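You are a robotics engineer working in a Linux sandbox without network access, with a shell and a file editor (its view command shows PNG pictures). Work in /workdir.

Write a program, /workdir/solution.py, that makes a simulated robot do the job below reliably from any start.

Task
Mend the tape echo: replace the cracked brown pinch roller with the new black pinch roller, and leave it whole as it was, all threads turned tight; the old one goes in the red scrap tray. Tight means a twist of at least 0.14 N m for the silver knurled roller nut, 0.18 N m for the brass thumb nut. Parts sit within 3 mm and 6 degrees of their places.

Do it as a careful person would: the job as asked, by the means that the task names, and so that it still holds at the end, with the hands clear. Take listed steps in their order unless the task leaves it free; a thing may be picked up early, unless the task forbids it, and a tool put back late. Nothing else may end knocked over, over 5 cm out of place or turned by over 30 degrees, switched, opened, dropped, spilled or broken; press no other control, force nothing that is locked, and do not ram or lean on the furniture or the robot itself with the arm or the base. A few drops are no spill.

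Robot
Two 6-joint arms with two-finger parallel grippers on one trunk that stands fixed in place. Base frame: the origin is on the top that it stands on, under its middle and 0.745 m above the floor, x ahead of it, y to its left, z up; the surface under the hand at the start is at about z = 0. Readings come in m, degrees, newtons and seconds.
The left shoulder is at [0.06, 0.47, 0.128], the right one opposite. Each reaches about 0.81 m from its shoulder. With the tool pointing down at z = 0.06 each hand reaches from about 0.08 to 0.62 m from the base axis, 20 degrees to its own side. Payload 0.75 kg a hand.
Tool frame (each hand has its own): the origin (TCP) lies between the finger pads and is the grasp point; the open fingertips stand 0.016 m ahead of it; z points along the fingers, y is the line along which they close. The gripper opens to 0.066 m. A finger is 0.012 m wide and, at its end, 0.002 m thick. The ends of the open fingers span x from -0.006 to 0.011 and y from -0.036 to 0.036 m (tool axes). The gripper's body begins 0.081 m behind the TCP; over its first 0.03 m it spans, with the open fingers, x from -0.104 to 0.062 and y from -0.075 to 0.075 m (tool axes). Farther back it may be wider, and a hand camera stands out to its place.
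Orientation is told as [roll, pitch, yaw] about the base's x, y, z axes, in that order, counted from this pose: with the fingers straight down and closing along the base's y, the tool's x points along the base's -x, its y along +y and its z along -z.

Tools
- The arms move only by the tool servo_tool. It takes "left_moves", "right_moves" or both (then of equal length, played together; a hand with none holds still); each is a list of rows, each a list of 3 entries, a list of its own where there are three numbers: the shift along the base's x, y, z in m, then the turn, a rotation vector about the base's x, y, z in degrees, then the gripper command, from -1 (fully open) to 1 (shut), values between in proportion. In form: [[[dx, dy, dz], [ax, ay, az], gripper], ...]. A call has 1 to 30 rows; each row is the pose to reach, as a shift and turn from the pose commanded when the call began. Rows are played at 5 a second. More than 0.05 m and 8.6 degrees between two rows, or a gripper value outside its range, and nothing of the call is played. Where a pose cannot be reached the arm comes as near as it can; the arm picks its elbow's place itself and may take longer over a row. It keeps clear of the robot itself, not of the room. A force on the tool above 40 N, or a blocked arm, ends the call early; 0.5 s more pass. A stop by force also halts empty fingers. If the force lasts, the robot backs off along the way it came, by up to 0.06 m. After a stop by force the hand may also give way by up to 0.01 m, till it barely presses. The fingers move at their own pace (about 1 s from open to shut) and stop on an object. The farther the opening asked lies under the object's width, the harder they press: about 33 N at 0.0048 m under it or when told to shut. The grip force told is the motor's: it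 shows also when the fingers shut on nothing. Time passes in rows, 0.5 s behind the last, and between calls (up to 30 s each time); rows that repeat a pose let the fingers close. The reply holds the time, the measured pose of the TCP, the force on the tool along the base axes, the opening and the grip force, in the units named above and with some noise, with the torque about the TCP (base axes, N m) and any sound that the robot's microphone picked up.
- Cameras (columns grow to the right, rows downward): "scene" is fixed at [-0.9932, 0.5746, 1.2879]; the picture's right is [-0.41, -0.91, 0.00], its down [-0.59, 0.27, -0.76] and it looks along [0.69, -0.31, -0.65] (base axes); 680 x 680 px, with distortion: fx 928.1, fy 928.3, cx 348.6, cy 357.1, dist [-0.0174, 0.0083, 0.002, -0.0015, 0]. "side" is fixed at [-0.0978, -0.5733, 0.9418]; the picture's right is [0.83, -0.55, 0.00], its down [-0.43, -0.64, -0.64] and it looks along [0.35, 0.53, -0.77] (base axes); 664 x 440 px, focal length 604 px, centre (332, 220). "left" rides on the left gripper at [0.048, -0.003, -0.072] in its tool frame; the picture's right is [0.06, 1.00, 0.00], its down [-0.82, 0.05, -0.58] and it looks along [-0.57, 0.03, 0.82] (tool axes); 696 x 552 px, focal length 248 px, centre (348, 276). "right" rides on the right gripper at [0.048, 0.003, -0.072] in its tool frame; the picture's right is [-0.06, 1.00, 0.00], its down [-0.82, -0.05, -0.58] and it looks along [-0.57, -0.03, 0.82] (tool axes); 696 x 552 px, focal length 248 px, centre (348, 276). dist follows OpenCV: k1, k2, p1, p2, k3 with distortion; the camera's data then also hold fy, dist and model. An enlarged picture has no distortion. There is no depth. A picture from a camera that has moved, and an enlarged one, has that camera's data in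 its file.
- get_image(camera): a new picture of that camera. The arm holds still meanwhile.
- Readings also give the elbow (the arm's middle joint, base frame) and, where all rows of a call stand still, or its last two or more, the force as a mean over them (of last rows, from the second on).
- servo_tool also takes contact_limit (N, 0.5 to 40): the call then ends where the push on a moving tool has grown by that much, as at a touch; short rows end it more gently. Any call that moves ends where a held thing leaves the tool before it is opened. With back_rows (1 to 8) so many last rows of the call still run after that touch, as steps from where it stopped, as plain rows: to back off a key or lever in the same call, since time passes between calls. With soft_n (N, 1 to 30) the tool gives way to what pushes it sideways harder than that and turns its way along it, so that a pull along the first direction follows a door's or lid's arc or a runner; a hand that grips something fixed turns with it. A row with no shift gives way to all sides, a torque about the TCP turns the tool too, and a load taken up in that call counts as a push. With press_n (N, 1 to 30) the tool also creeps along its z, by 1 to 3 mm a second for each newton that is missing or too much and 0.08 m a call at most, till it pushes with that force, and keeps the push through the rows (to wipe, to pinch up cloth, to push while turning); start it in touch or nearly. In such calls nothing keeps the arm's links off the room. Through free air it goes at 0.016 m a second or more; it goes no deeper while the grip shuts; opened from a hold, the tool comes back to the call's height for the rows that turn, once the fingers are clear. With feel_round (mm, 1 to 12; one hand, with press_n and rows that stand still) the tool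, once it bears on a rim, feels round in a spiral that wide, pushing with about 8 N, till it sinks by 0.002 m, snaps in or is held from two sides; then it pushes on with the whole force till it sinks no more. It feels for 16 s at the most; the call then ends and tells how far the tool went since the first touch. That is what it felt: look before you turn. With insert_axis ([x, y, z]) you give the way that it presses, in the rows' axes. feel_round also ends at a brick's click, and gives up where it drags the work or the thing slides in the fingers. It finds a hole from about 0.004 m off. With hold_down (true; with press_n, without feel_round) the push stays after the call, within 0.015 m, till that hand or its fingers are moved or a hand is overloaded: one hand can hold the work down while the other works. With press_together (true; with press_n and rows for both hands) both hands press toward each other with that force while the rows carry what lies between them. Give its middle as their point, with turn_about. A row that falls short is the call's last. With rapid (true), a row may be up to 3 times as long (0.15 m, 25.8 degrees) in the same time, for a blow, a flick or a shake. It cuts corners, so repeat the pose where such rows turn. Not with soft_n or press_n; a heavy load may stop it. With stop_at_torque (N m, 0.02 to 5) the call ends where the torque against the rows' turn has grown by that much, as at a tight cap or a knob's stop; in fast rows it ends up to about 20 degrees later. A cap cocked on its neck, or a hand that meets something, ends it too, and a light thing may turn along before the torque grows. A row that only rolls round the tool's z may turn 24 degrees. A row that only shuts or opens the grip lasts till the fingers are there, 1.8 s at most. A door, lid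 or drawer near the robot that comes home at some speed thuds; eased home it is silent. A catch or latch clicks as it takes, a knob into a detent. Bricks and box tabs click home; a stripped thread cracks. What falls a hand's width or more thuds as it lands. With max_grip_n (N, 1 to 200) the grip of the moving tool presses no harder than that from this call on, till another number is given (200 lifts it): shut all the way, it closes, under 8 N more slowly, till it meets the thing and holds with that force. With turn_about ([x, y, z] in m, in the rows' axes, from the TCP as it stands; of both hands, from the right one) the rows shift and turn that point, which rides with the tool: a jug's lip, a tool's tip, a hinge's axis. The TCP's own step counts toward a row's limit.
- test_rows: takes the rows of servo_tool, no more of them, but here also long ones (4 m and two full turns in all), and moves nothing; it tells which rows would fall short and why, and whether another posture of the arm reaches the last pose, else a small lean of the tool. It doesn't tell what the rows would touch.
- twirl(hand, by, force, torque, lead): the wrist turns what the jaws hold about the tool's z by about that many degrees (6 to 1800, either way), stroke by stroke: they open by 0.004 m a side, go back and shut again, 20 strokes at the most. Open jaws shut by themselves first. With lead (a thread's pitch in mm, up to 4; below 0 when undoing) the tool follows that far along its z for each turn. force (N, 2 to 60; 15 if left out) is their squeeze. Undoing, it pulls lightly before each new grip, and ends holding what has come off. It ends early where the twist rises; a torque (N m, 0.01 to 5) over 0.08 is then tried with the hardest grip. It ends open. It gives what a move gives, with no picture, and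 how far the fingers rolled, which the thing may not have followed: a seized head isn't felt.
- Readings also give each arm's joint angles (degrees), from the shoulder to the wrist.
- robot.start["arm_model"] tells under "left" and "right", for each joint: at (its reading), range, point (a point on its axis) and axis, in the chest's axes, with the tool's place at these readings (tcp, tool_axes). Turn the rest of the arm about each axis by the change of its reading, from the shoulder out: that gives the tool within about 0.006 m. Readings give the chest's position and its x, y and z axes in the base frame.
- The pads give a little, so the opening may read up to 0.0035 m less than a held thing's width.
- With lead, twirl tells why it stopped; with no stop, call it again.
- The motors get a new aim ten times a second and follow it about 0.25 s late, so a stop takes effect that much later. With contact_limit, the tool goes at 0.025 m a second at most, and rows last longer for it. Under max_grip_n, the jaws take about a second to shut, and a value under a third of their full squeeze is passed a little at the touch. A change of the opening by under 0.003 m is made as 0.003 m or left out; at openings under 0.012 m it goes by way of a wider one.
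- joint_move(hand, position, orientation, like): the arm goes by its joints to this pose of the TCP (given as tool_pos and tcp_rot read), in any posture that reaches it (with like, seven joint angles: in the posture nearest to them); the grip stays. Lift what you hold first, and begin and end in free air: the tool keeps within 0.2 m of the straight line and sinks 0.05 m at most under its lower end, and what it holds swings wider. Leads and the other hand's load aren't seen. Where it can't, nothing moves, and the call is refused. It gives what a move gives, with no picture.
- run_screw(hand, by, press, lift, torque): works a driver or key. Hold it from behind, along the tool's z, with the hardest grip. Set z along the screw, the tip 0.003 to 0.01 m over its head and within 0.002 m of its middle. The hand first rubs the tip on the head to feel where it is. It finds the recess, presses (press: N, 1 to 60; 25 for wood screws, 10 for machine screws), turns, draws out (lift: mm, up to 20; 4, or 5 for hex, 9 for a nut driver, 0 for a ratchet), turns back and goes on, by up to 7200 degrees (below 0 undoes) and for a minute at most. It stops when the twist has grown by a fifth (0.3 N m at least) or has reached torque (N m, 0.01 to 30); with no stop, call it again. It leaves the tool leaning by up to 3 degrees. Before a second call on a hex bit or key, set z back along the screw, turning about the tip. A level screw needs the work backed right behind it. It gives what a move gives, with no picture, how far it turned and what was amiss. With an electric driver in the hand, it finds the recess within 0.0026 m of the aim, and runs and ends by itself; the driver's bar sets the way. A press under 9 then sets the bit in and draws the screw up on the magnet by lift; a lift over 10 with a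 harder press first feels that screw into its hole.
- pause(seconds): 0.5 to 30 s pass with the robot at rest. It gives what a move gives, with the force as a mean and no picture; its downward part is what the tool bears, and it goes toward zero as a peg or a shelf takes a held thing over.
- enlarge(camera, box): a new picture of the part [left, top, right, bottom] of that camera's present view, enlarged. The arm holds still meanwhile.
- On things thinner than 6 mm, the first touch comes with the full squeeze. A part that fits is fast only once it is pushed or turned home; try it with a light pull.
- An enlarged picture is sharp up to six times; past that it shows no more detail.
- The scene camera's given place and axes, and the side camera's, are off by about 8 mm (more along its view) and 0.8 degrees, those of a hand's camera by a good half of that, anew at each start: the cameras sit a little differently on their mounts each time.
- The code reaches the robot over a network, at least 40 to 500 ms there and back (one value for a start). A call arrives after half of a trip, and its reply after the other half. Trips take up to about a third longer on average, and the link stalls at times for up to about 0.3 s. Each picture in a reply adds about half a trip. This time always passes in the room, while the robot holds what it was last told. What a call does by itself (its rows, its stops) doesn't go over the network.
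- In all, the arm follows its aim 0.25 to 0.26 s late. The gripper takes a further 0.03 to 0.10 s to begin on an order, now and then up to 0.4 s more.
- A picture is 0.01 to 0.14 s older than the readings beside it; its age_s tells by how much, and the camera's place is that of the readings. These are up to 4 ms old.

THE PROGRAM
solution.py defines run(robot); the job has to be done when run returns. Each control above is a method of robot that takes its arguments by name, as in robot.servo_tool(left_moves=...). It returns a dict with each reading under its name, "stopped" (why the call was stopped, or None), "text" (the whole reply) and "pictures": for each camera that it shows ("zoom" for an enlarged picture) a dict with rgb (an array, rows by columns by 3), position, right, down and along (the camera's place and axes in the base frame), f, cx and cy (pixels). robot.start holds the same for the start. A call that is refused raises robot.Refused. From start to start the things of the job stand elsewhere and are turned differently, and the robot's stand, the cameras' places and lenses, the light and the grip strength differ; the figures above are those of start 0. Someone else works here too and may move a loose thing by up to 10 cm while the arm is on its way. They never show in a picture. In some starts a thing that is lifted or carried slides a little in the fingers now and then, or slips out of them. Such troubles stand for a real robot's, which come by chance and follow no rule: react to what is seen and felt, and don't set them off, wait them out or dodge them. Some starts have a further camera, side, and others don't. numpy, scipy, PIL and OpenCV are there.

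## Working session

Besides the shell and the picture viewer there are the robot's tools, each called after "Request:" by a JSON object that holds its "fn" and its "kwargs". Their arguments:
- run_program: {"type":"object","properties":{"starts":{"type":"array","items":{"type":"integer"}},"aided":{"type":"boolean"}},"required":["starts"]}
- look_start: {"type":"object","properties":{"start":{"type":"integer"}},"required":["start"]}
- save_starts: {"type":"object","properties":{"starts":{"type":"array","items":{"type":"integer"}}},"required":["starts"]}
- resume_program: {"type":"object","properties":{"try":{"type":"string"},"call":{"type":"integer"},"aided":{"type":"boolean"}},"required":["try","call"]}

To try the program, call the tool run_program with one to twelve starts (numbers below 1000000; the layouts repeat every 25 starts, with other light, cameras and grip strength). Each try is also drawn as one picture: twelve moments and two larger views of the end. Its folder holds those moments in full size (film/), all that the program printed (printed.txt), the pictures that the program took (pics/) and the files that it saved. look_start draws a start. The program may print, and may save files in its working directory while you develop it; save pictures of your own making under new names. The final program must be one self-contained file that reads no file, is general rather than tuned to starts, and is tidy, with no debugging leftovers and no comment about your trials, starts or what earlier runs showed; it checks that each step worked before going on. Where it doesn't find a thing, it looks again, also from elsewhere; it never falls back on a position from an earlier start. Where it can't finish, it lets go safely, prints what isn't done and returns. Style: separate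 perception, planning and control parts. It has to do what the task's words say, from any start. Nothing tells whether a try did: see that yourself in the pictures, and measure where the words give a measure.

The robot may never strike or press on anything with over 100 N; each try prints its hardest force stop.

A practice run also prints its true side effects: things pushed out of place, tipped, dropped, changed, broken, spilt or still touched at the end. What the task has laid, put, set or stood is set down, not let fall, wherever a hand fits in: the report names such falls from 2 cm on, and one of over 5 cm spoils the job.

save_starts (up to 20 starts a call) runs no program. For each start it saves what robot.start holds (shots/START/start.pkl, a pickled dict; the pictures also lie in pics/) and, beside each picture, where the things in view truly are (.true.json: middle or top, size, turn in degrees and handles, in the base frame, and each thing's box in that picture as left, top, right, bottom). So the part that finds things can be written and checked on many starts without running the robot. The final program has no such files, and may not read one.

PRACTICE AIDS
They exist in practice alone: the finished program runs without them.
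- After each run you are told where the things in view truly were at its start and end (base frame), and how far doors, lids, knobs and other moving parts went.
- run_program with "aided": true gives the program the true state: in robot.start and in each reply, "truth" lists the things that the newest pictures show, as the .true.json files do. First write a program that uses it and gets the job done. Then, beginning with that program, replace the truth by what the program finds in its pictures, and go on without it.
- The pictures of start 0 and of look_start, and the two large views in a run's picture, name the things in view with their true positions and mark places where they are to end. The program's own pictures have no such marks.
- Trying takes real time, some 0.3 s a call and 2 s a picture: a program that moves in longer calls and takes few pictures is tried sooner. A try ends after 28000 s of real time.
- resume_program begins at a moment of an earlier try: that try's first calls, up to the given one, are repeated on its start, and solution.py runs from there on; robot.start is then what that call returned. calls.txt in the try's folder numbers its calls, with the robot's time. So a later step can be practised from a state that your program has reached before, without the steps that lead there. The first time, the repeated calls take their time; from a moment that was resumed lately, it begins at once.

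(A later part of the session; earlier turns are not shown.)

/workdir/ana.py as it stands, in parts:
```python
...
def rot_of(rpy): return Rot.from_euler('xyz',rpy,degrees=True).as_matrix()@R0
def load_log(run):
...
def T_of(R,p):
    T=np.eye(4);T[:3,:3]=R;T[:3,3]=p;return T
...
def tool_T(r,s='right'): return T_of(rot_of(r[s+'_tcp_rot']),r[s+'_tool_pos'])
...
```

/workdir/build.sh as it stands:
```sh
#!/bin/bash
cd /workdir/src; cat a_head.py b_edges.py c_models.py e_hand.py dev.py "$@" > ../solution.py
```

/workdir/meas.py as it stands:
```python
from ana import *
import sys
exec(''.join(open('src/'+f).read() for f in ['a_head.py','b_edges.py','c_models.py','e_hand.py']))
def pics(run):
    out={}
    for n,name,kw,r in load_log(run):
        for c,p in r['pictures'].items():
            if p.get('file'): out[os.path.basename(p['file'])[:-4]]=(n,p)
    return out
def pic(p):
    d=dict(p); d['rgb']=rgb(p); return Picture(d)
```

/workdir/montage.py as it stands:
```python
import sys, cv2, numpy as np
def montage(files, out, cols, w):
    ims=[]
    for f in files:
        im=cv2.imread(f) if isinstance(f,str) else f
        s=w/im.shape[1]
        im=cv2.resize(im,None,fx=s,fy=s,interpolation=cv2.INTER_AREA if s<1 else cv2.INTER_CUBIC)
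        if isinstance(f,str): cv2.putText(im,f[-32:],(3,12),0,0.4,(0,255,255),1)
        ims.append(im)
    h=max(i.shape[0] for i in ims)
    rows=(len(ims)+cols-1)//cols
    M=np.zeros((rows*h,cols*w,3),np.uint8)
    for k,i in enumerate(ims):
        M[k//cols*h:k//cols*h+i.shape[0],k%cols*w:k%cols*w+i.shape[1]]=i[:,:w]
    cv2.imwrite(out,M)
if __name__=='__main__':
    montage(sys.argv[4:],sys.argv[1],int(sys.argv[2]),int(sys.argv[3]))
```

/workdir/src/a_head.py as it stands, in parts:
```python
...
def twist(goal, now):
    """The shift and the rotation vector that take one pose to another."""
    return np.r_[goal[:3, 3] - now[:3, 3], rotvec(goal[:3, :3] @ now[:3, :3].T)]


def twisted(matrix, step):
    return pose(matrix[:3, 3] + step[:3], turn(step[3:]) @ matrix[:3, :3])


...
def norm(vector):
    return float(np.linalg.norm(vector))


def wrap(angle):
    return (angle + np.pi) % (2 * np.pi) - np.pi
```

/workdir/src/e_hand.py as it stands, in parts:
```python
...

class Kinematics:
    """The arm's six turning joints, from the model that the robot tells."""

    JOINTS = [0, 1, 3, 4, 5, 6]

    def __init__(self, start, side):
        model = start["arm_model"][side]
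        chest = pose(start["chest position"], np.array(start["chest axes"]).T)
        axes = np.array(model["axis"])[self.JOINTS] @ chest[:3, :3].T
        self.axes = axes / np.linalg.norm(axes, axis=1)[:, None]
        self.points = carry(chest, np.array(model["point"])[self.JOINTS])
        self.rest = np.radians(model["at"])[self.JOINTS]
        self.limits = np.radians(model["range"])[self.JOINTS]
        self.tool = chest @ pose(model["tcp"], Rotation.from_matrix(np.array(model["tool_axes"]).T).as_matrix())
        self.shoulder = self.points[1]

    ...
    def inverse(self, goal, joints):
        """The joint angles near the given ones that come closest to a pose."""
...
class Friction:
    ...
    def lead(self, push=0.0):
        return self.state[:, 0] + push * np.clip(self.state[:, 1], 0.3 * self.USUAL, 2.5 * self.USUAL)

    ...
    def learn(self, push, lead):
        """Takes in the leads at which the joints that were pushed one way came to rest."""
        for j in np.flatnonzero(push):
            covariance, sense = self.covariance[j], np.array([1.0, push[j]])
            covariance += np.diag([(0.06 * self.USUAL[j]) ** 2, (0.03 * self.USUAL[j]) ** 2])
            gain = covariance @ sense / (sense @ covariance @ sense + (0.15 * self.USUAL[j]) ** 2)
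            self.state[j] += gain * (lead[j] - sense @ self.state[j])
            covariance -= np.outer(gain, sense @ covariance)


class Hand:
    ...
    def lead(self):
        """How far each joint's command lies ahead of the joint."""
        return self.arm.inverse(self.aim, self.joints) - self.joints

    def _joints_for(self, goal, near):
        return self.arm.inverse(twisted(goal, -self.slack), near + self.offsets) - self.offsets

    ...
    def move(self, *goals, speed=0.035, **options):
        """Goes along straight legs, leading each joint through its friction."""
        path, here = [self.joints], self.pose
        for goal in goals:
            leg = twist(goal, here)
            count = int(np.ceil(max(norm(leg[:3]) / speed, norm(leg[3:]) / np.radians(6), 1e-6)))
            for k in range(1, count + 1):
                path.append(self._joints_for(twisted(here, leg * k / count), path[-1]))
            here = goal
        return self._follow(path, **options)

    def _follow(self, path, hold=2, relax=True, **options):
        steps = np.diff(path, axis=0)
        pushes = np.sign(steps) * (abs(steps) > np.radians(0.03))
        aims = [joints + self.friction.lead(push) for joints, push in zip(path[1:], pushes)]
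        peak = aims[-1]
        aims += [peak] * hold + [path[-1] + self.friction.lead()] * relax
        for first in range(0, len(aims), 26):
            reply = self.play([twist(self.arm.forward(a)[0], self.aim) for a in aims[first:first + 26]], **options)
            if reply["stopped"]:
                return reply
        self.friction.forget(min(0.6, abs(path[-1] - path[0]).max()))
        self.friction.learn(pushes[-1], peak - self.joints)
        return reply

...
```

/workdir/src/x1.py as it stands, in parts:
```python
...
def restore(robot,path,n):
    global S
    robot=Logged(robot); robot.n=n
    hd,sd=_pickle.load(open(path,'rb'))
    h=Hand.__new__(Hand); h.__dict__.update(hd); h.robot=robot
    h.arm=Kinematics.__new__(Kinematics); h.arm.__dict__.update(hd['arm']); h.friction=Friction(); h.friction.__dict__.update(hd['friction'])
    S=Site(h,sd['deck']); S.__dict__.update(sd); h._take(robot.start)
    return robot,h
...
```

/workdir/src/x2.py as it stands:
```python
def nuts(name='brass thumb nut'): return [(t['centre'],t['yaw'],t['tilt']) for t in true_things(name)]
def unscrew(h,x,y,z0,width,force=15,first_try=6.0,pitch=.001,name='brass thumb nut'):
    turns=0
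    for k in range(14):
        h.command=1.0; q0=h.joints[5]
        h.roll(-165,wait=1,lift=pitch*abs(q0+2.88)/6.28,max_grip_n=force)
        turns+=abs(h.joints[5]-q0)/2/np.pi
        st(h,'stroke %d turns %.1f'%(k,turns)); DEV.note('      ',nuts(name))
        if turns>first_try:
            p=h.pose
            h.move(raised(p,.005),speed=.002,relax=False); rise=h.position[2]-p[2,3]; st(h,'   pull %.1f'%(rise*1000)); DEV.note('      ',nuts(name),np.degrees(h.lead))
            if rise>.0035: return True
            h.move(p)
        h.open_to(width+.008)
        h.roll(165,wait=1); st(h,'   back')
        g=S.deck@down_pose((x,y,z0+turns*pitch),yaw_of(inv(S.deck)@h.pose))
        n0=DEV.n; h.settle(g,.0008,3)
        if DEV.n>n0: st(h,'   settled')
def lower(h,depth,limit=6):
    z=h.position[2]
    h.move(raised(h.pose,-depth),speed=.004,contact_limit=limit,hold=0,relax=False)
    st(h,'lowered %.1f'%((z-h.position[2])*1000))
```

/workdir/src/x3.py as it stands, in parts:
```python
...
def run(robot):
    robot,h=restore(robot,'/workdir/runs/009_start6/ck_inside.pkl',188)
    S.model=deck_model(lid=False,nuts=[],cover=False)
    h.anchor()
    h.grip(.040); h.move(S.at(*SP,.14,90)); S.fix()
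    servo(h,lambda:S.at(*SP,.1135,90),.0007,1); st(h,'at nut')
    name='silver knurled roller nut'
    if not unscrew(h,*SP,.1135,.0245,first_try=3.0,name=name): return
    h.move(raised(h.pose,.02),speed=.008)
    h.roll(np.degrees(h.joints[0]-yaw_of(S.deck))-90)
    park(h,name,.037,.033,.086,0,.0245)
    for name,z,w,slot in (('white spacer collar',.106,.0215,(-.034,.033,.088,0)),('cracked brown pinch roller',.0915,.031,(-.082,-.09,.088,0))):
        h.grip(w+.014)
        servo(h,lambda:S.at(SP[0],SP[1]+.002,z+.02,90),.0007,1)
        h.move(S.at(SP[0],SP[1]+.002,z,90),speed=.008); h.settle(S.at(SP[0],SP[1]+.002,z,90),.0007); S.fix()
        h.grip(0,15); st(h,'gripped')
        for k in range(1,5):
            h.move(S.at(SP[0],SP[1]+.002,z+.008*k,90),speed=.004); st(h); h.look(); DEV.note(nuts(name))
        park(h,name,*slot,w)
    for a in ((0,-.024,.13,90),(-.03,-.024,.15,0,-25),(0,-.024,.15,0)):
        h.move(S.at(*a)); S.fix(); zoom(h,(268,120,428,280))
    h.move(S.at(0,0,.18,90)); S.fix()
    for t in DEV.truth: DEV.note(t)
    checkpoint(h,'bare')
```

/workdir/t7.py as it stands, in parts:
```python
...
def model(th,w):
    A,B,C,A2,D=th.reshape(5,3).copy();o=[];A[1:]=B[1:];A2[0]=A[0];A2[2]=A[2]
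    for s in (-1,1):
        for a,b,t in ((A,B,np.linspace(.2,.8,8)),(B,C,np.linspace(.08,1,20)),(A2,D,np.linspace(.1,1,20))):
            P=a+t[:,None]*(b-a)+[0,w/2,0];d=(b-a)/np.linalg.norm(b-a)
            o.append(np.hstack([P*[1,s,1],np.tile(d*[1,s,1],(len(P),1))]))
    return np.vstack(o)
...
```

Request:
{"fn": "resume_program", "kwargs": {"try": "009_start6", "call": 188, "aided": true}}

```text
start 6: the program crashed; ended at 382 s after 8 calls; force stops 1, the hardest at 42 N; side effects: echo roller nut is still touched; picture: runs/010_start6/film.png
truly, at the start (base frame, m): tape echo deck middle [0.205, -0.172, 0.069], turned -67.0 degrees; new black pinch roller middle [0.21, -0.451, 0.015], turned 107.0 degrees; green deck lid middle [0.227, -0.163, 0.109], turned -67.0 degrees; brass thumb nut middle [0.197, -0.093, 0.13], turned -67.0 degrees; brass thumb nut middle [0.257, -0.233, 0.131], turned -67.0 degrees; echo scrap top [0.245, 0.169, 0.004], turned -101.0 degrees; yellow tour t-shirt middle [0.356, 0.486, 0.031], its own corners (two of the hem, then the upper outer ends) [[0.368, 0.454, 0.009], [0.375, 0.48, 0.001], [0.443, 0.544, 0.001], [0.257, 0.459, 0.002]], the middle of its top edge [0.34, 0.53, 0.002], 21% lying open; tape echo leaflet middle [0.539, -0.385, 0.133], turned -93.0 degrees; spare part board middle [0.244, -0.403, 0.009], turned -92.0 degrees; red scrap tray middle [0.245, 0.169, 0.015], turned -101.0 degrees
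truly, at the end (base frame, m): tape echo deck middle [0.205, -0.172, 0.069], turned -67.0 degrees; new black pinch roller middle [0.21, -0.451, 0.015], turned 107.0 degrees; white spacer collar middle [0.236, -0.185, 0.093], turned -67.0 degrees; green deck lid middle [0.268, -0.619, 0.039], turned -90.0 degrees; silver knurled roller nut middle [0.236, -0.185, 0.104], turned -67.0 degrees; black head cover middle [0.06, -0.243, 0.023], turned -66.0 degrees; brass thumb nut middle [0.364, -0.401, 0.006], turned 4.0 degrees; brass thumb nut middle [0.364, -0.46, 0.006], turned 3.0 degrees; cracked brown pinch roller middle [0.236, -0.185, 0.081], turned -67.0 degrees; echo scrap top [0.245, 0.169, 0.004], turned -101.0 degrees; spare part board middle [0.244, -0.403, 0.009], turned -92.0 degrees; yellow tour t-shirt middle [0.356, 0.486, 0.031], its own corners (two of the hem, then the upper outer ends) [[0.368, 0.454, 0.009], [0.375, 0.48, 0.001], [0.443, 0.544, 0.001], [0.257, 0.459, 0.002]], the middle of its top edge [0.34, 0.53, 0.002], 21% lying open; tape echo leaflet middle [0.539, -0.385, 0.133], turned -93.0 degrees; red scrap tray middle [0.245, 0.169, 0.015], turned -101.0 degrees
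Traceback (most recent call last):
  File "solution.py", line 667, in run
    servo(h,lambda:S.at(*SP,.1135,90),.0007,1); st(h,'at nut')
    ~~~~~^^^^^^^^^^^^^^^^^^^^^^^^^^^^^^^^^^^^^
  File "solution.py", line 608, in servo
    n0=DEV.n; h.settle(f(),tol); DEV.note('      settled in',DEV.n-n0,mm(twist(h.pose,f())))
              ~~~~~~~~^^^^^^^^^
  File "solution.py", line 522, in settle
    self.move(goal, speed=0.012)
    ~~~~~~~~~^^^^^^^^^^^^^^^^^^^
  File "solution.py", line 501, in move
    return self._follow(path, **options)
           ~~~~~~~~~~~~^^^^^^^^^^^^^^^^^
  File "solution.py", line 510, in _follow
    reply = self.play([twist(self.arm.forward(a)[0], self.aim) for a in aims[first:first + 26]], **options)
  File "solution.py", line 470, in play
    reply = self._take(self.robot.servo_tool(**{f"{self.side}_moves": rows}, **options))
                       ~~~~~~~~~~~~~~~~~~~~~^^^^^^^^^^^^^^^^^^^^^^^^^^^^^^^^^^^^^^^^^^^
  File "solution.py", line 569, in call
    r = getattr(self._r,name)(**kw)
Refused: row 1 steps farther than a row can; nothing moved
```

```bash
cd /workdir && cut -c1-420 runs/010_start6/trace.txt; cat runs/010_start6/calls.txt | tail -12 | cut -c1-200; python3 - <<'E'
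import sys; sys.path.insert(0,'/workdir')
from ana import *
for n,name,kw,r in load_log('/workdir/runs/010_start6'):
    print(n,name,r.get('right_tool_pos'),r.get('right_tcp_rot'),r.get('right_joint angles'),r.get('right_ft_force'),[np.round(x[0],4).tolist() for x in kw.get('right_moves',[])][:3])
E
```

```text
191 364s    <servo_tool>  right hand out of reach, approached as far as the arm can: row 1 (row 1: joint 6 at its end (1 is at the shoulder); short by 0.003 m and 2.0 degrees)
192 364s fix [ 0.67  0.58 -0.82 -0.05  0.35  0.05] 179 0.713 0.519
192 364s     off [-0.03 -0.13 -0.15 -0.47 -0.39 -2.73] slack [ 0.96 -0.75  0.16 -0.23  0.32 -0.33]
195 381s    <servo_tool> STOP stopped in row 17 (right hand): the force on the tool passed its limit at 42 N (the readings are from after the stop); the commanded pose is now the measured one stops so far: 1, the hardest at 42 N | stopped in row 17 (right hand): the force on the tool passed its limit at 42 N (the readings are from after the stop); the commanded pose is now the measured one
184 351.6 s get_image
185 352.5 s enlarge
186 358.5 s servo_tool
187 358.7 s get_image
188 360.3 s servo_tool
189 361.2 s joint_move
190 363.2 s servo_tool
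191 364.3 s servo_tool
192 364.5 s get_image
193 371.2 s servo_tool
194 377.2 s servo_tool
195 381.4 s servo_tool
0 start [0.2288, -0.1633, 0.184] [-0.6, 0.6, -114.7] [60.8, -1.5, 0.0, 100.3, 0.6, 80.7, 175.4] [0.3, 0.8, 0.2] []
189 joint_move [0.2289, -0.1634, 0.1836] [-0.6, 0.5, -114.7] [60.8, -1.5, 0.0, 100.3, 0.6, 80.7, 175.4] [1.2, 0.0, 2.1] []
190 servo_tool [0.2288, -0.1636, 0.1824] [-0.6, 0.3, -114.7] [60.8, -1.3, 0.0, 100.3, 0.6, 80.7, 175.4] [-1.3, -0.6, 0.9] [[0.0, 0.0, 0.0]]
191 servo_tool [0.2286, -0.1638, 0.1814] [-0.6, 0.2, -114.7] [60.8, -1.3, 0.0, 100.5, 0.6, 80.5, 175.3] [1.4, 1.5, 1.7] [[-0.0021, -0.0007, 0.0023], [-0.0013, -0.0019, 0.0004], [-0.001, -0.0029, -0.0015]]
192 get_image None None None None []
193 servo_tool [0.2249, -0.1844, 0.1256] [-1.3, -1.0, -116.3] [59.3, -1.4, 0.0, 111.7, 1.3, 70.8, 175.1] [-1.7, -1.7, 2.9] [[-0.0027, 0.003, 0.0087], [-0.0027, 0.0018, 0.0058], [-0.0025, 0.0008, -0.0028]]
194 servo_tool [0.226, -0.1846, 0.1255] [-1.5, -0.6, -118.0] [58.9, -1.6, 0.0, 112.0, 1.5, 70.3, 176.3] [-11.5, -9.2, 13.1] [[-0.0045, -0.0031, -0.0051], [-0.0041, -0.0032, -0.0056], [-0.0038, -0.0033, -0.0062]]
195 servo_tool [0.2258, -0.1843, 0.1254] [-1.1, -0.5, -117.5] [59.3, -1.6, 0.0, 112.0, 1.1, 70.2, 176.4] [0.1, 1.9, 6.5] [[-0.0037, -0.004, 0.0028], [-0.0034, -0.0041, 0.0023], [-0.0036, -0.005, -0.0043]]
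```

View /workdir/runs/010_start6/film.png

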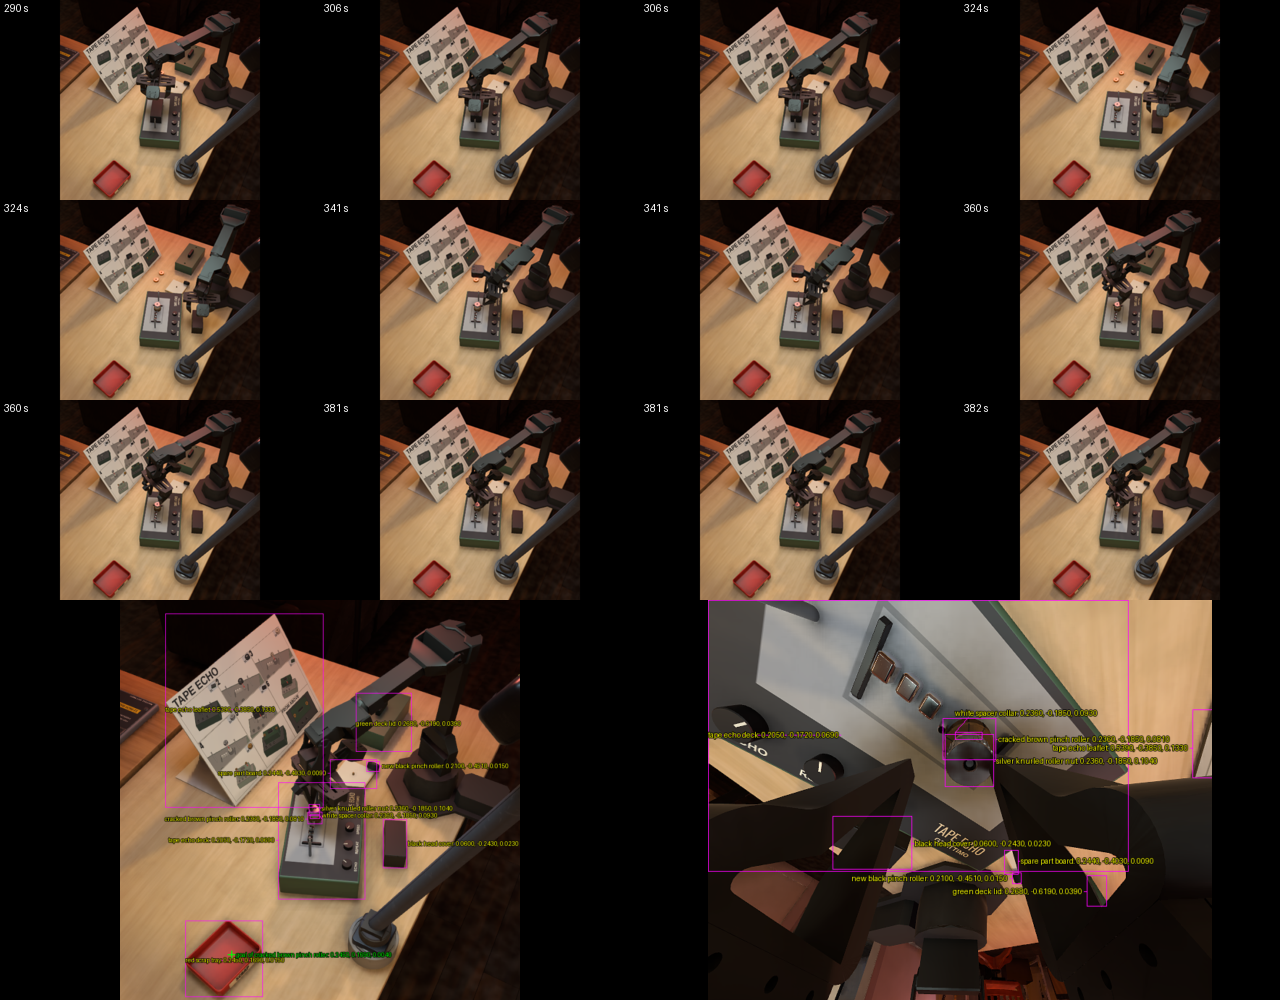

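```bash
cd /workdir && python3 - <<'E'
s=open('src/e_hand.py').read()
s=s.replace('''        self.limits = np.radians(model["range"])[self.JOINTS]
''','''        self.limits = np.radians(model["range"])[self.JOINTS]
        self.limits[5] = -np.inf, np.inf
''')
a=s.index('        path, here = [self.joints], self.pose'); b=s.index('    def _follow')
s=s[:a]+'''        path, here = [self.joints], self.pose
        for goal in goals:
            path += self._leg(here, goal, path[-1], speed)
            here = goal
        return self._follow(path, **options)

    def _leg(self, start, goal, joints, speed):
        """The joint angles along a straight leg, with the wrist rolling the way that its range allows."""
        leg, marks = twist(goal, start), [joints]
        count = int(np.ceil(max(norm(leg[:3]) / speed, norm(leg[3:]) / ROW_TURN, 1e-6)))
        for k in range(1, count + 1):
            marks.append(self._joints_for(twisted(start, leg * k / count), marks[-1]))
        marks = np.array(marks)
        detour = np.clip(wrap(marks[-1, 5]), -ROLL_RANGE, ROLL_RANGE) - marks[-1, 5]
        marks[:, 5] += np.linspace(0, detour, count + 1)
        rows = max(count, int(np.ceil((2 * np.pi - norm(leg[3:])) / ROW_TURN))) if abs(detour) > np.pi else count
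        at = np.linspace(0, count, rows + 1)[1:]
        return list(np.stack([np.interp(at, np.arange(count + 1), column) for column in marks.T], 1))

'''+s[b:]
s=s.replace('''class Kinematics:''','''ROW_TURN = np.radians(6)
ROLL_RANGE = np.radians(170)


class Kinematics:''')
s=s.replace('''            covariance += np.diag([(0.06''','''            if abs(lead[j] - sense @ self.state[j]) > 3 * self.USUAL[j]:
                continue
            covariance += np.diag([(0.06''')
open('src/e_hand.py','w').write(s)
E
sed -i 's/    h.anchor()$/    h.anchor(); h.move(S.at(0,0,.18,90)); S.fix()/' src/x3.py; ./build.sh x1.py x2.py x3.py
```

```text
(no output)
```

Request:
{"fn": "resume_program", "kwargs": {"try": "009_start6", "call": 188, "aided": true}}

```text
start 6: the program crashed; ended at 366 s after 5 calls; force stops 0; side effects: none; picture: runs/011_start6/film.png
truly, at the start (base frame, m): tape echo deck middle [0.205, -0.172, 0.069], turned -67.0 degrees; new black pinch roller middle [0.21, -0.451, 0.015], turned 107.0 degrees; green deck lid middle [0.227, -0.163, 0.109], turned -67.0 degrees; brass thumb nut middle [0.197, -0.093, 0.13], turned -67.0 degrees; brass thumb nut middle [0.257, -0.233, 0.131], turned -67.0 degrees; echo scrap top [0.245, 0.169, 0.004], turned -101.0 degrees; yellow tour t-shirt middle [0.356, 0.486, 0.031], its own corners (two of the hem, then the upper outer ends) [[0.368, 0.454, 0.009], [0.375, 0.48, 0.001], [0.443, 0.544, 0.001], [0.257, 0.459, 0.002]], the middle of its top edge [0.34, 0.53, 0.002], 21% lying open; tape echo leaflet middle [0.539, -0.385, 0.133], turned -93.0 degrees; spare part board middle [0.244, -0.403, 0.009], turned -92.0 degrees; red scrap tray middle [0.245, 0.169, 0.015],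 turned -101.0 degrees
truly, at the end (base frame, m): tape echo deck middle [0.205, -0.172, 0.069], turned -67.0 degrees; new black pinch roller middle [0.21, -0.451, 0.015], turned 107.0 degrees; white spacer collar middle [0.236, -0.185, 0.093], turned -67.0 degrees; green deck lid middle [0.268, -0.619, 0.039], turned -90.0 degrees; silver knurled roller nut middle [0.236, -0.185, 0.104], turned -67.0 degrees; black head cover middle [0.06, -0.243, 0.023], turned -66.0 degrees; brass thumb nut middle [0.364, -0.401, 0.006], turned 4.0 degrees; brass thumb nut middle [0.364, -0.46, 0.006], turned 3.0 degrees; cracked brown pinch roller middle [0.236, -0.185, 0.081], turned -67.0 degrees; echo scrap top [0.245, 0.169, 0.004], turned -101.0 degrees; spare part board middle [0.244, -0.403, 0.009], turned -92.0 degrees; yellow tour t-shirt middle [0.356, 0.486, 0.031], its own corners (two of the hem, then the upper outer ends) [[0.368, 0.454, 0.009], [0.375, 0.48, 0.001], [0.443, 0.544, 0.001], [0.257, 0.459, 0.002]], the middle of its top edge [0.34, 0.53, 0.002], 21% lying open; red scrap tray middle [0.245, 0.169, 0.015], turned -101.0 degrees; tape echo leaflet middle [0.539, -0.385, 0.133], turned -93.0 degrees
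Traceback (most recent call last):
  File "solution.py", line 683, in run
    h.grip(.040); h.move(S.at(*SP,.14,90)); S.fix()
                  ~~~~~~^^^^^^^^^^^^^^^^^^
  File "solution.py", line 505, in move
    return self._follow(path, **options)
           ~~~~~~~~~~~~^^^^^^^^^^^^^^^^^
  File "solution.py", line 527, in _follow
    reply = self.play([twist(self.arm.forward(a)[0], self.aim) for a in aims[first:first + 26]], **options)
  File "solution.py", line 477, in play
    reply = self._take(self.robot.servo_tool(**{f"{self.side}_moves": rows}, **options))
                       ~~~~~~~~~~~~~~~~~~~~~^^^^^^^^^^^^^^^^^^^^^^^^^^^^^^^^^^^^^^^^^^^
  File "solution.py", line 586, in call
    r = getattr(self._r,name)(**kw)
Refused: row 1 steps farther than a row can; nothing moved
```

```bash
cd /workdir && cut -c1-320 runs/011_start6/trace.txt; python3 - <<'E'
import sys; sys.path.insert(0,'/workdir')
from ana import *
for n,name,kw,r in load_log('/workdir/runs/011_start6'):
    print(n,name,r.get('right_tool_pos'),r.get('right_tcp_rot'),r.get('right_joint angles'),[np.round(x[1],1).tolist() for x in kw.get('right_moves',[])][::4])
E
```

```text
190 362s    <servo_tool>  right hand out of reach, approached as far as the arm can: row 1 (row 1: joint 6 at its end (1 is at the shoulder); short by 0.004 m and 1.0 degrees)
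191 362s fix [-0.17 -0.16 -0.    0.03 -0.1  -0.02] 189 0.697 0.538
191 362s     off [-0.03 -0.13 -0.15 -0.47 -0.39 -2.72] slack [ 1.45  0.22 -0.61 -0.48  0.69 -0.26]
0 start [0.2288, -0.1633, 0.184] [-0.6, 0.6, -114.7] [60.8, -1.5, 0.0, 100.3, 0.6, 80.7, 175.4] []
189 joint_move [0.2289, -0.1634, 0.1836] [-0.6, 0.5, -114.7] [60.8, -1.5, 0.0, 100.3, 0.6, 80.7, 175.4] []
190 servo_tool [0.2287, -0.1638, 0.1835] [-0.6, 0.5, -114.7] [60.8, -1.4, 0.0, 100.3, 0.6, 80.7, 175.4] [[0.7, -1.1, -1.1], [0.6, -1.2, 0.7], [0.2, -1.2, 2.3], [0.5, -1.3, 3.8], [0.3, -1.4, 5.3], [0.1, -1.3, 6.6], [0.1, -1.2, 7.3]]
191 get_image None None None []
192 servo_tool [0.2284, -0.1641, 0.1801] [-0.6, 0.4, -114.6] [60.8, -1.4, 0.0, 100.9, 0.7, 80.1, 175.2] [[0.0, 0.0, 0.0]]
```

```bash
cd /workdir && sed -i "s/h.friction=Friction(); h.friction.__dict__.update(hd\['friction'\])/h.arm.limits[5]=-np.inf,np.inf; h.friction=Friction()/" src/x1.py && ./build.sh x1.py x2.py x3.py
```

```text
(no output)
```

Request:
{"fn": "resume_program", "kwargs": {"try": "009_start6", "call": 188, "aided": true}}

```text
start 6: the program ran to its end; ended at 638 s after 147 calls; force stops 0; side effects: none; picture: runs/012_start6/film.png
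truly, at the start (base frame, m): tape echo deck middle [0.205, -0.172, 0.069], turned -67.0 degrees; new black pinch roller middle [0.21, -0.451, 0.015], turned 107.0 degrees; green deck lid middle [0.227, -0.163, 0.109], turned -67.0 degrees; brass thumb nut middle [0.197, -0.093, 0.13], turned -67.0 degrees; brass thumb nut middle [0.257, -0.233, 0.131], turned -67.0 degrees; echo scrap top [0.245, 0.169, 0.004], turned -101.0 degrees; yellow tour t-shirt middle [0.356, 0.486, 0.031], its own corners (two of the hem, then the upper outer ends) [[0.368, 0.454, 0.009], [0.375, 0.48, 0.001], [0.443, 0.544, 0.001], [0.257, 0.459, 0.002]], the middle of its top edge [0.34, 0.53, 0.002], 21% lying open; tape echo leaflet middle [0.539, -0.385, 0.133], turned -93.0 degrees; spare part board middle [0.244, -0.403, 0.009], turned -92.0 degrees; red scrap tray middle [0.245, 0.169, 0.015], turned -101.0 degrees
truly, at the end (base frame, m): tape echo deck middle [0.204, -0.173, 0.069], turned -67.0 degrees; new black pinch roller middle [0.21, -0.451, 0.015], turned 107.0 degrees; white spacer collar middle [0.179, -0.158, 0.075], turned -165.0 degrees; green deck lid middle [0.268, -0.619, 0.039], turned -90.0 degrees; silver knurled roller nut middle [0.247, -0.122, 0.076], turned -84.0 degrees; black head cover middle [0.06, -0.243, 0.023], turned -66.0 degrees; brass thumb nut middle [0.364, -0.401, 0.006], turned 4.0 degrees; brass thumb nut middle [0.364, -0.46, 0.006], turned 3.0 degrees; cracked brown pinch roller middle [0.175, -0.293, 0.077], turned -164.0 degrees; echo scrap top [0.245, 0.169, 0.004], turned -101.0 degrees; spare part board middle [0.244, -0.403, 0.009], turned -92.0 degrees; yellow tour t-shirt middle [0.356, 0.486, 0.031], its own corners (two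 of the hem, then the upper outer ends) [[0.368, 0.454, 0.009], [0.375, 0.48, 0.001], [0.443, 0.544, 0.001], [0.257, 0.459, 0.002]], the middle of its top edge [0.34, 0.53, 0.002], 21% lying open; red scrap tray middle [0.245, 0.169, 0.015], turned -101.0 degrees; tape echo leaflet middle [0.539, -0.385, 0.133], turned -93.0 degrees
checkpoint bare call 335
```

```bash
cd /workdir; grep -v "  off\| fix \|back pose\|^33[45].*{" runs/012_start6/trace.txt | cut -c1-160 | head -90; cd runs/012_start6/pics; ls *zoom.png | tr '\n' ' '; python3 /workdir/montage.py /workdir/m.png 4 380 $(ls *zoom.png)
```

```text
197 380s       settled in 2 [ 0.09  0.2  -0.09 -0.07 -0.06  0.09]
198 380s at nut pose [ -0.04 -24.51 113.29  -0.17  -0.4   90.2 ] F [1.4, 3.2, 1.8] M [-0.12, 0.07, 0.0] 0.0395 0
199 385s stroke 0 turns 0.3 pose [   4.63  -23.33  115.42    2.33    0.81 -157.15] F [8.3, 9.1, -0.4] M [0.11, -0.04, -0.08] 0.0224 12.9
199 385s        [([0.235, -0.186, 0.104], -8.0, 0)]
201 391s    settled pose [   0.34  -23.98  113.99    1.05   -0.13 -126.06] F [2.5, 2.2, -0.1] M [-0.17, 0.05, -0.01] 0.0322 0.1
202 395s stroke 1 turns 1.2 pose [  -0.28  -25.69  114.38    0.78   -0.13 -157.26] F [1.3, -1.1, 0.0] M [-0.14, 0.15, -0.07] 0.0231 14.7
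202 395s        [([0.235, -0.186, 0.105], -29.0, 0)]
204 404s stroke 2 turns 2.1 pose [   0.23  -25.25  115.18    1.03    0.05 -157.26] F [0.4, -0.5, -4.1] M [0.09, 0.0, 0.02] 0.0231 12.9
204 404s        [([0.235, -0.186, 0.106], -62.0, 0)]
206 413s stroke 3 turns 3.1 pose [   0.18  -25.13  116.69    1.03    0.05 -157.26] F [0.3, -1.2, -4.9] M [0.13, 0.0, 0.0] 0.0231 15
206 413s        [([0.235, -0.186, 0.107], -98.0, 0)]
207 414s    pull 1.3 pose [  -0.3   -25.48  117.98    0.62   -0.01 -157.07] F [0.9, 2.5, -16.8] M [0.17, -0.12, 0.06] 0.0231 15.8
207 414s        [([0.235, -0.186, 0.107], -97.0, 0)] [ 0.09 -2.23 -1.12 -0.02  0.56  0.31]
210 422s    settled pose [  -0.29  -24.18  116.47    0.51    0.16 -125.97] F [0.3, -0.2, -2.2] M [0.13, -0.02, 0.0] 0.0333 0.1
211 426s stroke 4 turns 4.0 pose [   0.67  -25.25  117.27    0.58    0.26 -157.57] F [2.5, 0.8, -4.5] M [0.03, 0.11, -0.04] 0.0231 12.5
211 426s        [([0.235, -0.186, 0.108], -133.0, 0)]
212 428s    pull 3.4 pose [  -0.27  -25.42  120.66   -0.09    0.02 -157.47] F [0.2, 1.1, -15.6] M [0.14, -0.05, 0.03] 0.0234 12.4
212 428s        [([0.235, -0.186, 0.108], -134.0, 0)] [-0.01 -2.38 -1.1   0.02  0.27  0.14]
215 435s    settled pose [   0.18  -23.86  118.16    0.53    0.71 -126.27] F [0.3, 1.2, -1.1] M [0.01, -0.04, -0.03] 0.0322 0
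216 440s stroke 5 turns 4.9 pose [   0.3   -25.11  118.97    0.38    0.65 -157.57] F [0.4, -1.2, -0.2] M [0.0, -0.07, -0.02] 0.0231 15.6
216 440s        [([0.235, -0.186, 0.109], -170.0, 0)]
217 442s    pull 2.9 pose [  -0.22  -25.57  121.86   -0.16    0.43 -157.48] F [0.1, 0.3, -16.8] M [0.13, -0.08, 0.0] 0.0231 15.6
217 442s        [([0.235, -0.186, 0.109], -170.0, 0)] [ 0.05 -2.48 -1.18  0.04  0.3   0.12]
222 452s    settled pose [   0.02  -22.72  119.05    0.27    1.   -126.67] F [-0.3, -0.4, -0.9] M [0.11, -0.07, -0.03] 0.0333 0
223 456s stroke 6 turns 5.8 pose [   0.97  -25.09  119.66    0.08    0.75 -157.87] F [0.9, -0.3, 0.1] M [-0.07, 0.07, 0.01] 0.0231 12.2
223 456s        [([0.235, -0.186, 0.109], 152.0, 0)]
224 458s    pull 1.7 pose [   0.62  -25.38  121.36   -0.18    0.57 -157.98] F [-0.1, 2.2, -11.2] M [0.16, -0.05, -0.04] 0.0234 13.3
224 458s        [([0.235, -0.186, 0.109], 152.0, 0)] [ 0.01 -2.63 -1.44 -0.01  0.58 -0.15]
228 467s    settled pose [   0.03  -24.48  120.85    0.27    0.99 -126.97] F [-0.2, -0.3, -1.6] M [-0.03, -0.02, 0.05] 0.0322 0.1
229 472s stroke 7 turns 6.7 pose [   0.41  -24.86  121.76    0.18    1.04 -158.18] F [1.4, 0.1, -0.4] M [-0.16, 0.04, 0.04] 0.0231 15.9
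229 472s        [([0.235, -0.186, 0.111], 118.0, 1)]
230 474s    pull 11.8 pose [   2.89  -23.58  133.52    1.82    1.56 -158.17] F [-0.5, 0.3, -2.7] M [0.13, -0.08, -0.04] 0.0231 15.8
230 474s        [([0.237, -0.183, 0.122], 118.0, 2)] [ 0.01 -1.8  -0.74  0.17  0.31 -0.02]
235 479s [([0.235, -0.182, 0.152], 6.0, 1)]
239 490s    <servo_tool> STOP stopped in row 4 (right hand): the force on the tool changed by as much as was asked; the commanded pose now lies on the row's lin
239 490s lowered 5.5 pose [34.33 31.87 87.74 -0.26  0.37 -0.03] F [-2.2, -1.7, -0.7] M [0.08, -0.09, 0.04] 0.0231 16.2
239 490s [([0.247, -0.121, 0.076], -84.0, 1)]
243 493s [([0.247, -0.121, 0.076], -84.0, 0)]
253 511s       settled in 5 [-0.89 -2.31  1.02 -0.6   0.47 -0.14]
262 524s gripped pose [ -0.41 -26.74 106.05  -0.43   0.58  89.86] F [6.0, 4.2, -0.2] M [0.08, -0.06, 0.03] 0.0206 12.4
263 526s  pose [ -0.43 -26.25 115.65  -0.41   1.05  89.84] F [4.9, 1.7, -0.8] M [-0.03, -0.05, 0.04] 0.0206 12.3
264 526s [([0.235, -0.186, 0.103], -76.0, 0)]
265 528s  pose [ -0.29 -25.91 122.85  -0.31   1.59  89.92] F [5.5, 1.9, 1.3] M [-0.15, 0.04, -0.03] 0.0206 12.6
266 528s [([0.234, -0.186, 0.11], -76.0, 1)]
267 531s  pose [ -4.29 -22.73 130.25   0.22   1.33  90.31] F [0.8, 1.0, -0.9] M [0.11, -0.1, -0.01] 0.0206 12.6
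268 531s [([0.229, -0.184, 0.117], -75.0, 0)]
269 533s  pose [ -3.76 -24.31 137.26   0.3    1.41  89.9 ] F [1.1, 1.0, -0.2] M [0.05, 0.03, 0.02] 0.0206 12.2
270 533s [([0.23, -0.185, 0.124], -76.0, 0)]
273 536s [([0.231, -0.188, 0.151], -76.0, 0)]
277 547s    <servo_tool> STOP stopped in row 5 (right hand): the force on the tool changed by as much as was asked; the commanded pose now lies on the row's lin
277 547s lowered 7.9 pose [-41.76  23.74  88.38  -1.83   1.41  -0.12] F [-0.7, -1.0, -0.8] M [0.1, -0.06, 0.02] 0.0206 13.1
277 547s [([0.179, -0.158, 0.075], -165.0, 1)]
281 550s [([0.179, -0.158, 0.075], -164.0, 0)]
291 569s       settled in 5 [-2.07 -3.94 -0.6  -1.06  0.61 -0.12]
300 582s gripped pose [ -0.67 -27.03  91.65  -0.39   0.98  89.8 ] F [6.5, 4.7, -0.7] M [-0.06, -0.03, 0.02] 0.0304 12.2
301 584s  pose [ -0.93 -27.4   97.85  -0.21   1.6   89.88] F [5.9, 2.8, -3.0] M [0.09, 0.01, 0.0] 0.0304 12.7
302 584s [([0.235, -0.186, 0.087], -76.0, 0)]
303 587s  pose [ -0.83 -27.38 105.57  -0.29   1.68  89.87] F [4.7, 1.1, -2.2] M [0.04, 0.01, -0.07] 0.0304 12.1
304 587s [([0.234, -0.186, 0.095], -76.0, 0)]
305 589s  pose [ -1.31 -27.21 112.68  -0.3    1.68  89.97] F [6.4, 3.2, -3.5] M [-0.01, -0.11, 0.01] 0.0304 13
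306 589s [([0.234, -0.186, 0.102], -76.0, 1)]
307 592s  pose [ -1.36 -27.03 123.41  -0.54   1.77  90.25] F [4.8, 0.4, -1.5] M [-0.11, -0.09, 0.01] 0.0304 12.3
308 592s [([0.234, -0.186, 0.113], -75.0, 1)]
311 595s [([0.231, -0.185, 0.156], -75.0, 1)]
315 606s    <servo_tool> STOP stopped in row 4 (right hand): the force on the tool changed by as much as was asked; the commanded pose now lies on the row's lin
315 606s lowered 6.8 pose [-96.32 -98.51  88.47  -2.34   3.22  -0.21] F [-1.3, -1.9, -1.4] M [0.11, -0.09, -0.02] 0.0304 12.1
315 606s [([0.175, -0.293, 0.078], -165.0, 2)]
319 609s [([0.175, -0.293, 0.077], -164.0, 0)]
278_zoom.png 286_zoom.png 291_zoom.png 318_zoom.png 326_zoom.png 331_zoom.png 358_zoom.png 366_zoom.png 370_zoom.png 374_zoom.png 377_zoom.png 380_zoom.png 
```

View /workdir/m.png

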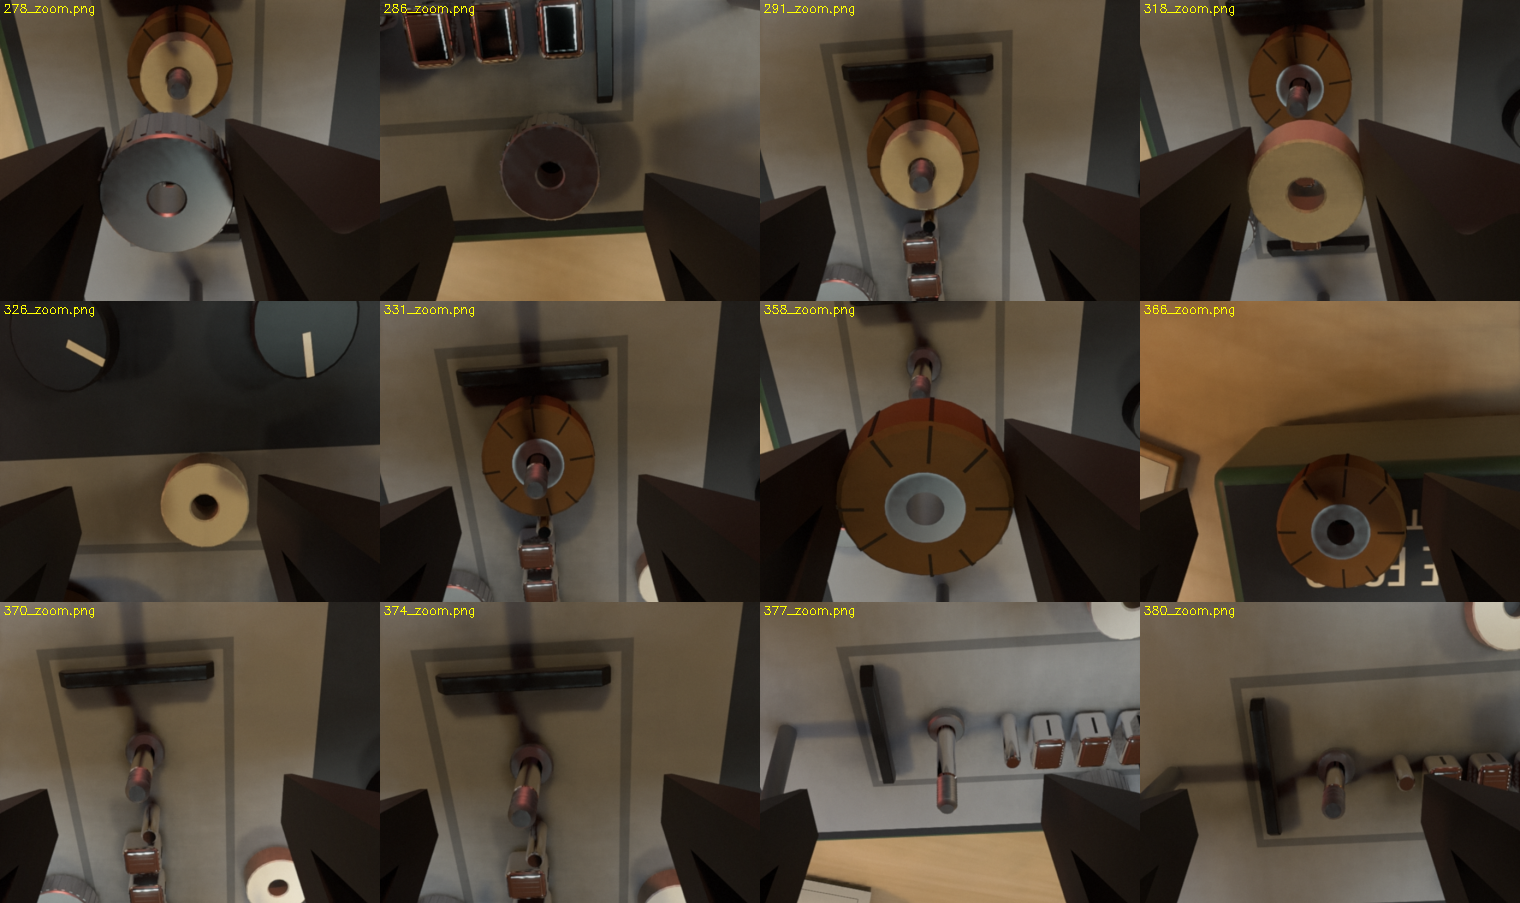

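```bash
cd /workdir
cat > t22.py <<'E'
from meas import *
L=load_log('runs/012_start6'); K=Kinematics(load_log('runs/008_start6')[0][3],'right'); np.set_printoptions(precision=2)
for n,name,kw,r in L[1:]:
    if name=='joint_move': aim=T_of(rot_of(kw['orientation']),kw['position'])
    if name!='servo_tool': continue
    steps=[np.r_[row[0],np.radians(row[1])] for row in kw['right_moves']]
    read=tool_T(r); q=K.inverse(read,np.radians(r['right_joint angles'])[K.JOINTS])
    if r['stopped']:
        corners = np.vstack([np.zeros(6), steps]); between = np.vstack([np.linspace(a, b, 12) for a, b in zip(corners, corners[1:])])
        passed = [twisted(aim, s) for s in between]; i=np.argmin([norm(twist(p, read) * [1, 1, 1, 0.03, 0.03, 0.03]) for p in passed])
        print('STOP',r['stopped'][:18],'nearest row',i/12,'read-aim0',twist(read,aim)*([1000]*3+[57.3]*3)); print(np.array(steps)*([1000]*3+[57.3]*3)); aim=passed[i]
    else: aim=twisted(aim,steps[-1])
    if 230<n<256 or 272<n<290 or n>310: print(n,len(steps),'q6 %.0f'%np.degrees(q[5]),np.degrees(K.inverse(aim,q)-q),twist(aim,read)*([1000]*3+[57.3]*3))
E
python3 t22.py | cut -c1-130
```

```text
231 6 q6 -164 [ 0.04 -0.68 -0.11 -0.    0.01  0.14] [-0.09  0.24  4.62  0.67 -0.42 -0.11]
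232 5 q6 -56 [ 0.07 -0.71 -0.11  0.   -0.03  0.8 ] [-0.19  0.44  4.82  0.74 -0.42 -0.74]
233 5 q6 -52 [-0.05 -1.11 -0.26  0.02 -0.05 -0.06] [ 0.5   0.43  7.8   1.22 -0.72  0.01]
236 19 q6 42 [ 0.11 -1.05 -0.46  0.03  0.11  0.26] [-0.31  1.21  9.65  1.26 -0.63 -0.16]
238 8 q6 41 [ 0.   -0.99 -0.68 -0.01 -0.02  0.03] [ 2.11  3.83 10.18  1.49 -0.82 -0.02]
STOP stopped in row 4 ( nearest row 1.5 read-aim0 [ -2.61  -4.83 -15.68  -1.62   0.88   0.13]
[[ -1.77  -2.73 -13.75  -1.24   0.68  -0.05]
 [ -1.77  -2.75 -17.08  -1.24   0.68  -0.05]
 [ -1.77  -2.77 -20.4   -1.24   0.68  -0.06]
 [ -1.77  -2.78 -23.73  -1.24   0.68  -0.06]
 [ -1.77  -2.8  -27.06  -1.24   0.67  -0.07]
 [ -1.78  -2.82 -30.39  -1.24   0.67  -0.07]]
239 6 q6 41 [ 0.03  0.12 -0.2   0.01 -0.35  0.2 ] [ 0.84  2.09  0.12  0.38 -0.2  -0.18]
240 1 q6 41 [ 0.08  0.06 -0.14  0.03 -0.63  0.24] [ 0.84  2.89  0.22  0.63 -0.32 -0.18]
241 5 q6 41 [-0.07 -0.54  0.66 -0.07 -1.37 -0.04] [ 1.33  0.94  0.41  1.06 -0.66 -0.02]
244 5 q6 41 [ 0.06 -0.32  0.25 -0.02 -1.25  0.32] [ 1.19  2.82  0.8   1.14 -0.66 -0.27]
245 18 q6 -52 [-0.17 -0.43  0.39  0.07 -0.96 -0.02] [ 1.29  0.66  0.44  0.88 -0.47 -0.18]
248 1 q6 -52 [-0.17 -0.42  0.42  0.07 -0.99 -0.02] [ 1.29  0.66  0.24  0.88 -0.47 -0.18]
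249 6 q6 -51 [ 0.06 -0.61  0.42  0.04 -1.29 -0.1 ] [ 0.81  2.2   1.41  1.28 -0.74  0.15]
250 4 q6 -51 [-0.12 -0.14  0.4  -0.06 -1.13 -0.04] [ 1.67  1.09 -1.18  0.71 -0.49 -0.05]
251 4 q6 -51 [ 0.18 -0.39  0.45  0.08 -1.25  0.05] [-0.06  2.38  0.    1.05 -0.56  0.11]
252 4 q6 -51 [ 0.19 -0.41  0.24  0.04 -1.24  0.08] [ 0.54  3.28  1.12  1.22 -0.7   0.1 ]
253 4 q6 -51 [ 0.21 -0.35  0.51 -0.05 -0.95  0.03] [-0.62  1.07 -0.51  0.65 -0.44  0.2 ]
255 6 q6 -51 [ 0.11 -0.59  0.43  0.15 -1.24  0.27] [ 0.16  2.4   1.32  1.27 -0.61 -0.23]
274 18 q6 50 [-0.01 -0.79  0.76 -0.01 -1.22  0.19] [ 0.13  0.2   0.77  1.17 -0.44 -0.19]
276 8 q6 50 [ 0.06 -0.31  0.2   0.17 -1.19  0.1 ] [ 0.29  3.29  0.83  1.27 -0.32 -0.11]
STOP stopped in row 5 ( nearest row 0.8333333333333334 read-aim0 [-2.19 -7.89 -8.63 -2.23  0.62  0.04]
[[ -2.14  -6.39 -10.51  -2.11   0.75  -0.02]
 [ -2.16  -6.47 -13.82  -2.11   0.74  -0.02]
 [ -2.18  -6.55 -17.12  -2.11   0.74  -0.03]
 [ -2.2   -6.63 -20.43  -2.11   0.74  -0.03]
 [ -2.22  -6.71 -23.73  -2.11   0.73  -0.04]
 [ -2.24  -6.79 -27.03  -2.11   0.73  -0.04]]
277 6 q6 50 [-0.01  0.26 -0.15  0.19 -0.38 -0.04] [ 0.24  2.08 -0.93  0.31  0.06 -0.06]
278 1 q6 50 [ 0.01  0.3  -0.02  0.28 -1.27 -0.04] [ 0.64  4.38 -1.93  1.01 -0.11 -0.08]
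279 5 q6 50 [ 0.08 -0.39  0.6   0.15 -1.81  0.07] [ 0.2   3.26 -1.02  1.55 -0.44 -0.04]
282 5 q6 49 [ 0.   -0.53  0.59  0.08 -1.45 -0.09] [ 0.44  1.95  0.05  1.32 -0.42  0.06]
283 19 q6 -51 [ 0.02 -0.53  0.42  0.13 -1.15 -0.11] [ 0.44  1.78  0.86  1.14 -0.55  0.09]
286 1 q6 -51 [ 0.02 -0.47  0.43  0.13 -1.22 -0.11] [ 0.54  1.98  0.46  1.14 -0.55  0.09]
287 7 q6 -51 [-0.16 -0.29  0.47  0.23 -1.49 -0.34] [ 1.5   2.22 -0.59  1.24 -0.49  0.1 ]
288 4 q6 -51 [ 0.08 -0.12  0.23  0.07 -1.19  0.04] [ 0.9   2.84 -0.45  0.95 -0.5   0.01]
289 4 q6 -51 [-0.15 -0.2   0.22  0.26 -1.29 -0.24] [ 1.75  2.84  0.09  1.22 -0.45 -0.02]
312 19 q6 37 [ 0.18 -0.15  1.08  0.15 -1.91  0.05] [-0.11  2.07 -4.95  0.91 -0.41  0.09]
314 8 q6 37 [-0.05  0.13  0.59  0.29 -1.82 -0.24] [ 0.96  2.74 -3.34  1.07 -0.39  0.04]
STOP stopped in row 4 ( nearest row 0.75 read-aim0 [-5.66 -9.04 -3.36 -2.74  1.5  -0.27]
[[ -4.61  -6.93  -8.14  -2.36   1.5    0.  ]
 [ -4.67  -7.05 -11.43  -2.36   1.5   -0.01]
 [ -4.73  -7.18 -14.72  -2.37   1.5   -0.01]
 [ -4.8   -7.3  -18.    -2.37   1.49  -0.02]
 [ -4.86  -7.42 -21.28  -2.37   1.49  -0.03]
 [ -4.92  -7.55 -24.57  -2.37   1.48  -0.04]]
315 6 q6 38 [-0.11  0.55  0.2   0.22 -1.58 -0.5 ] [ 1.89  3.37 -3.31  0.81 -0.27  0.27]
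316 1 q6 37 [ 0.01  0.59  0.34  0.23 -2.25 -0.27] [ 2.29  4.87 -4.21  1.22 -0.54  0.15]
317 5 q6 37 [-0.06  0.25  0.65  0.12 -2.17 -0.04] [ 2.02  3.42 -4.58  1.14 -0.6  -0.09]
320 5 q6 37 [ 0.21  0.29  0.46  0.28 -2.21 -0.08] [ 1.69  5.79 -3.65  1.38 -0.58  0.22]
321 19 q6 -51 [-0.41 -0.16  0.05  0.54 -1.31 -0.61] [ 2.65  3.4   0.54  1.5  -0.28  0.04]
324 4 q6 -51 [-0.2  -0.37  0.18  0.73 -1.23 -0.55] [ 0.69  3.52  1.2   1.57 -0.15  0.1 ]
327 19 q6 64 [-0.16 -0.09  0.75 -0.7  -2.09  0.89] [ 2.08  2.86 -1.79  1.44 -0.59  0.02]
330 8 q6 38 [ 0.26 -0.63  0.63  0.08 -2.17  0.19] [ 0.78  4.5   0.19  1.87 -1.1   0.02]
333 19 q6 -48 [-0.21 -0.42  0.26  0.68 -1.36 -0.38] [ 0.54  3.41  1.1   1.67 -0.12  0.05]
335 1 q6 -48 [-0.14 -0.41  0.26  0.61 -1.32 -0.31] [ 0.34  3.31  1.    1.58 -0.15  0.05]
```

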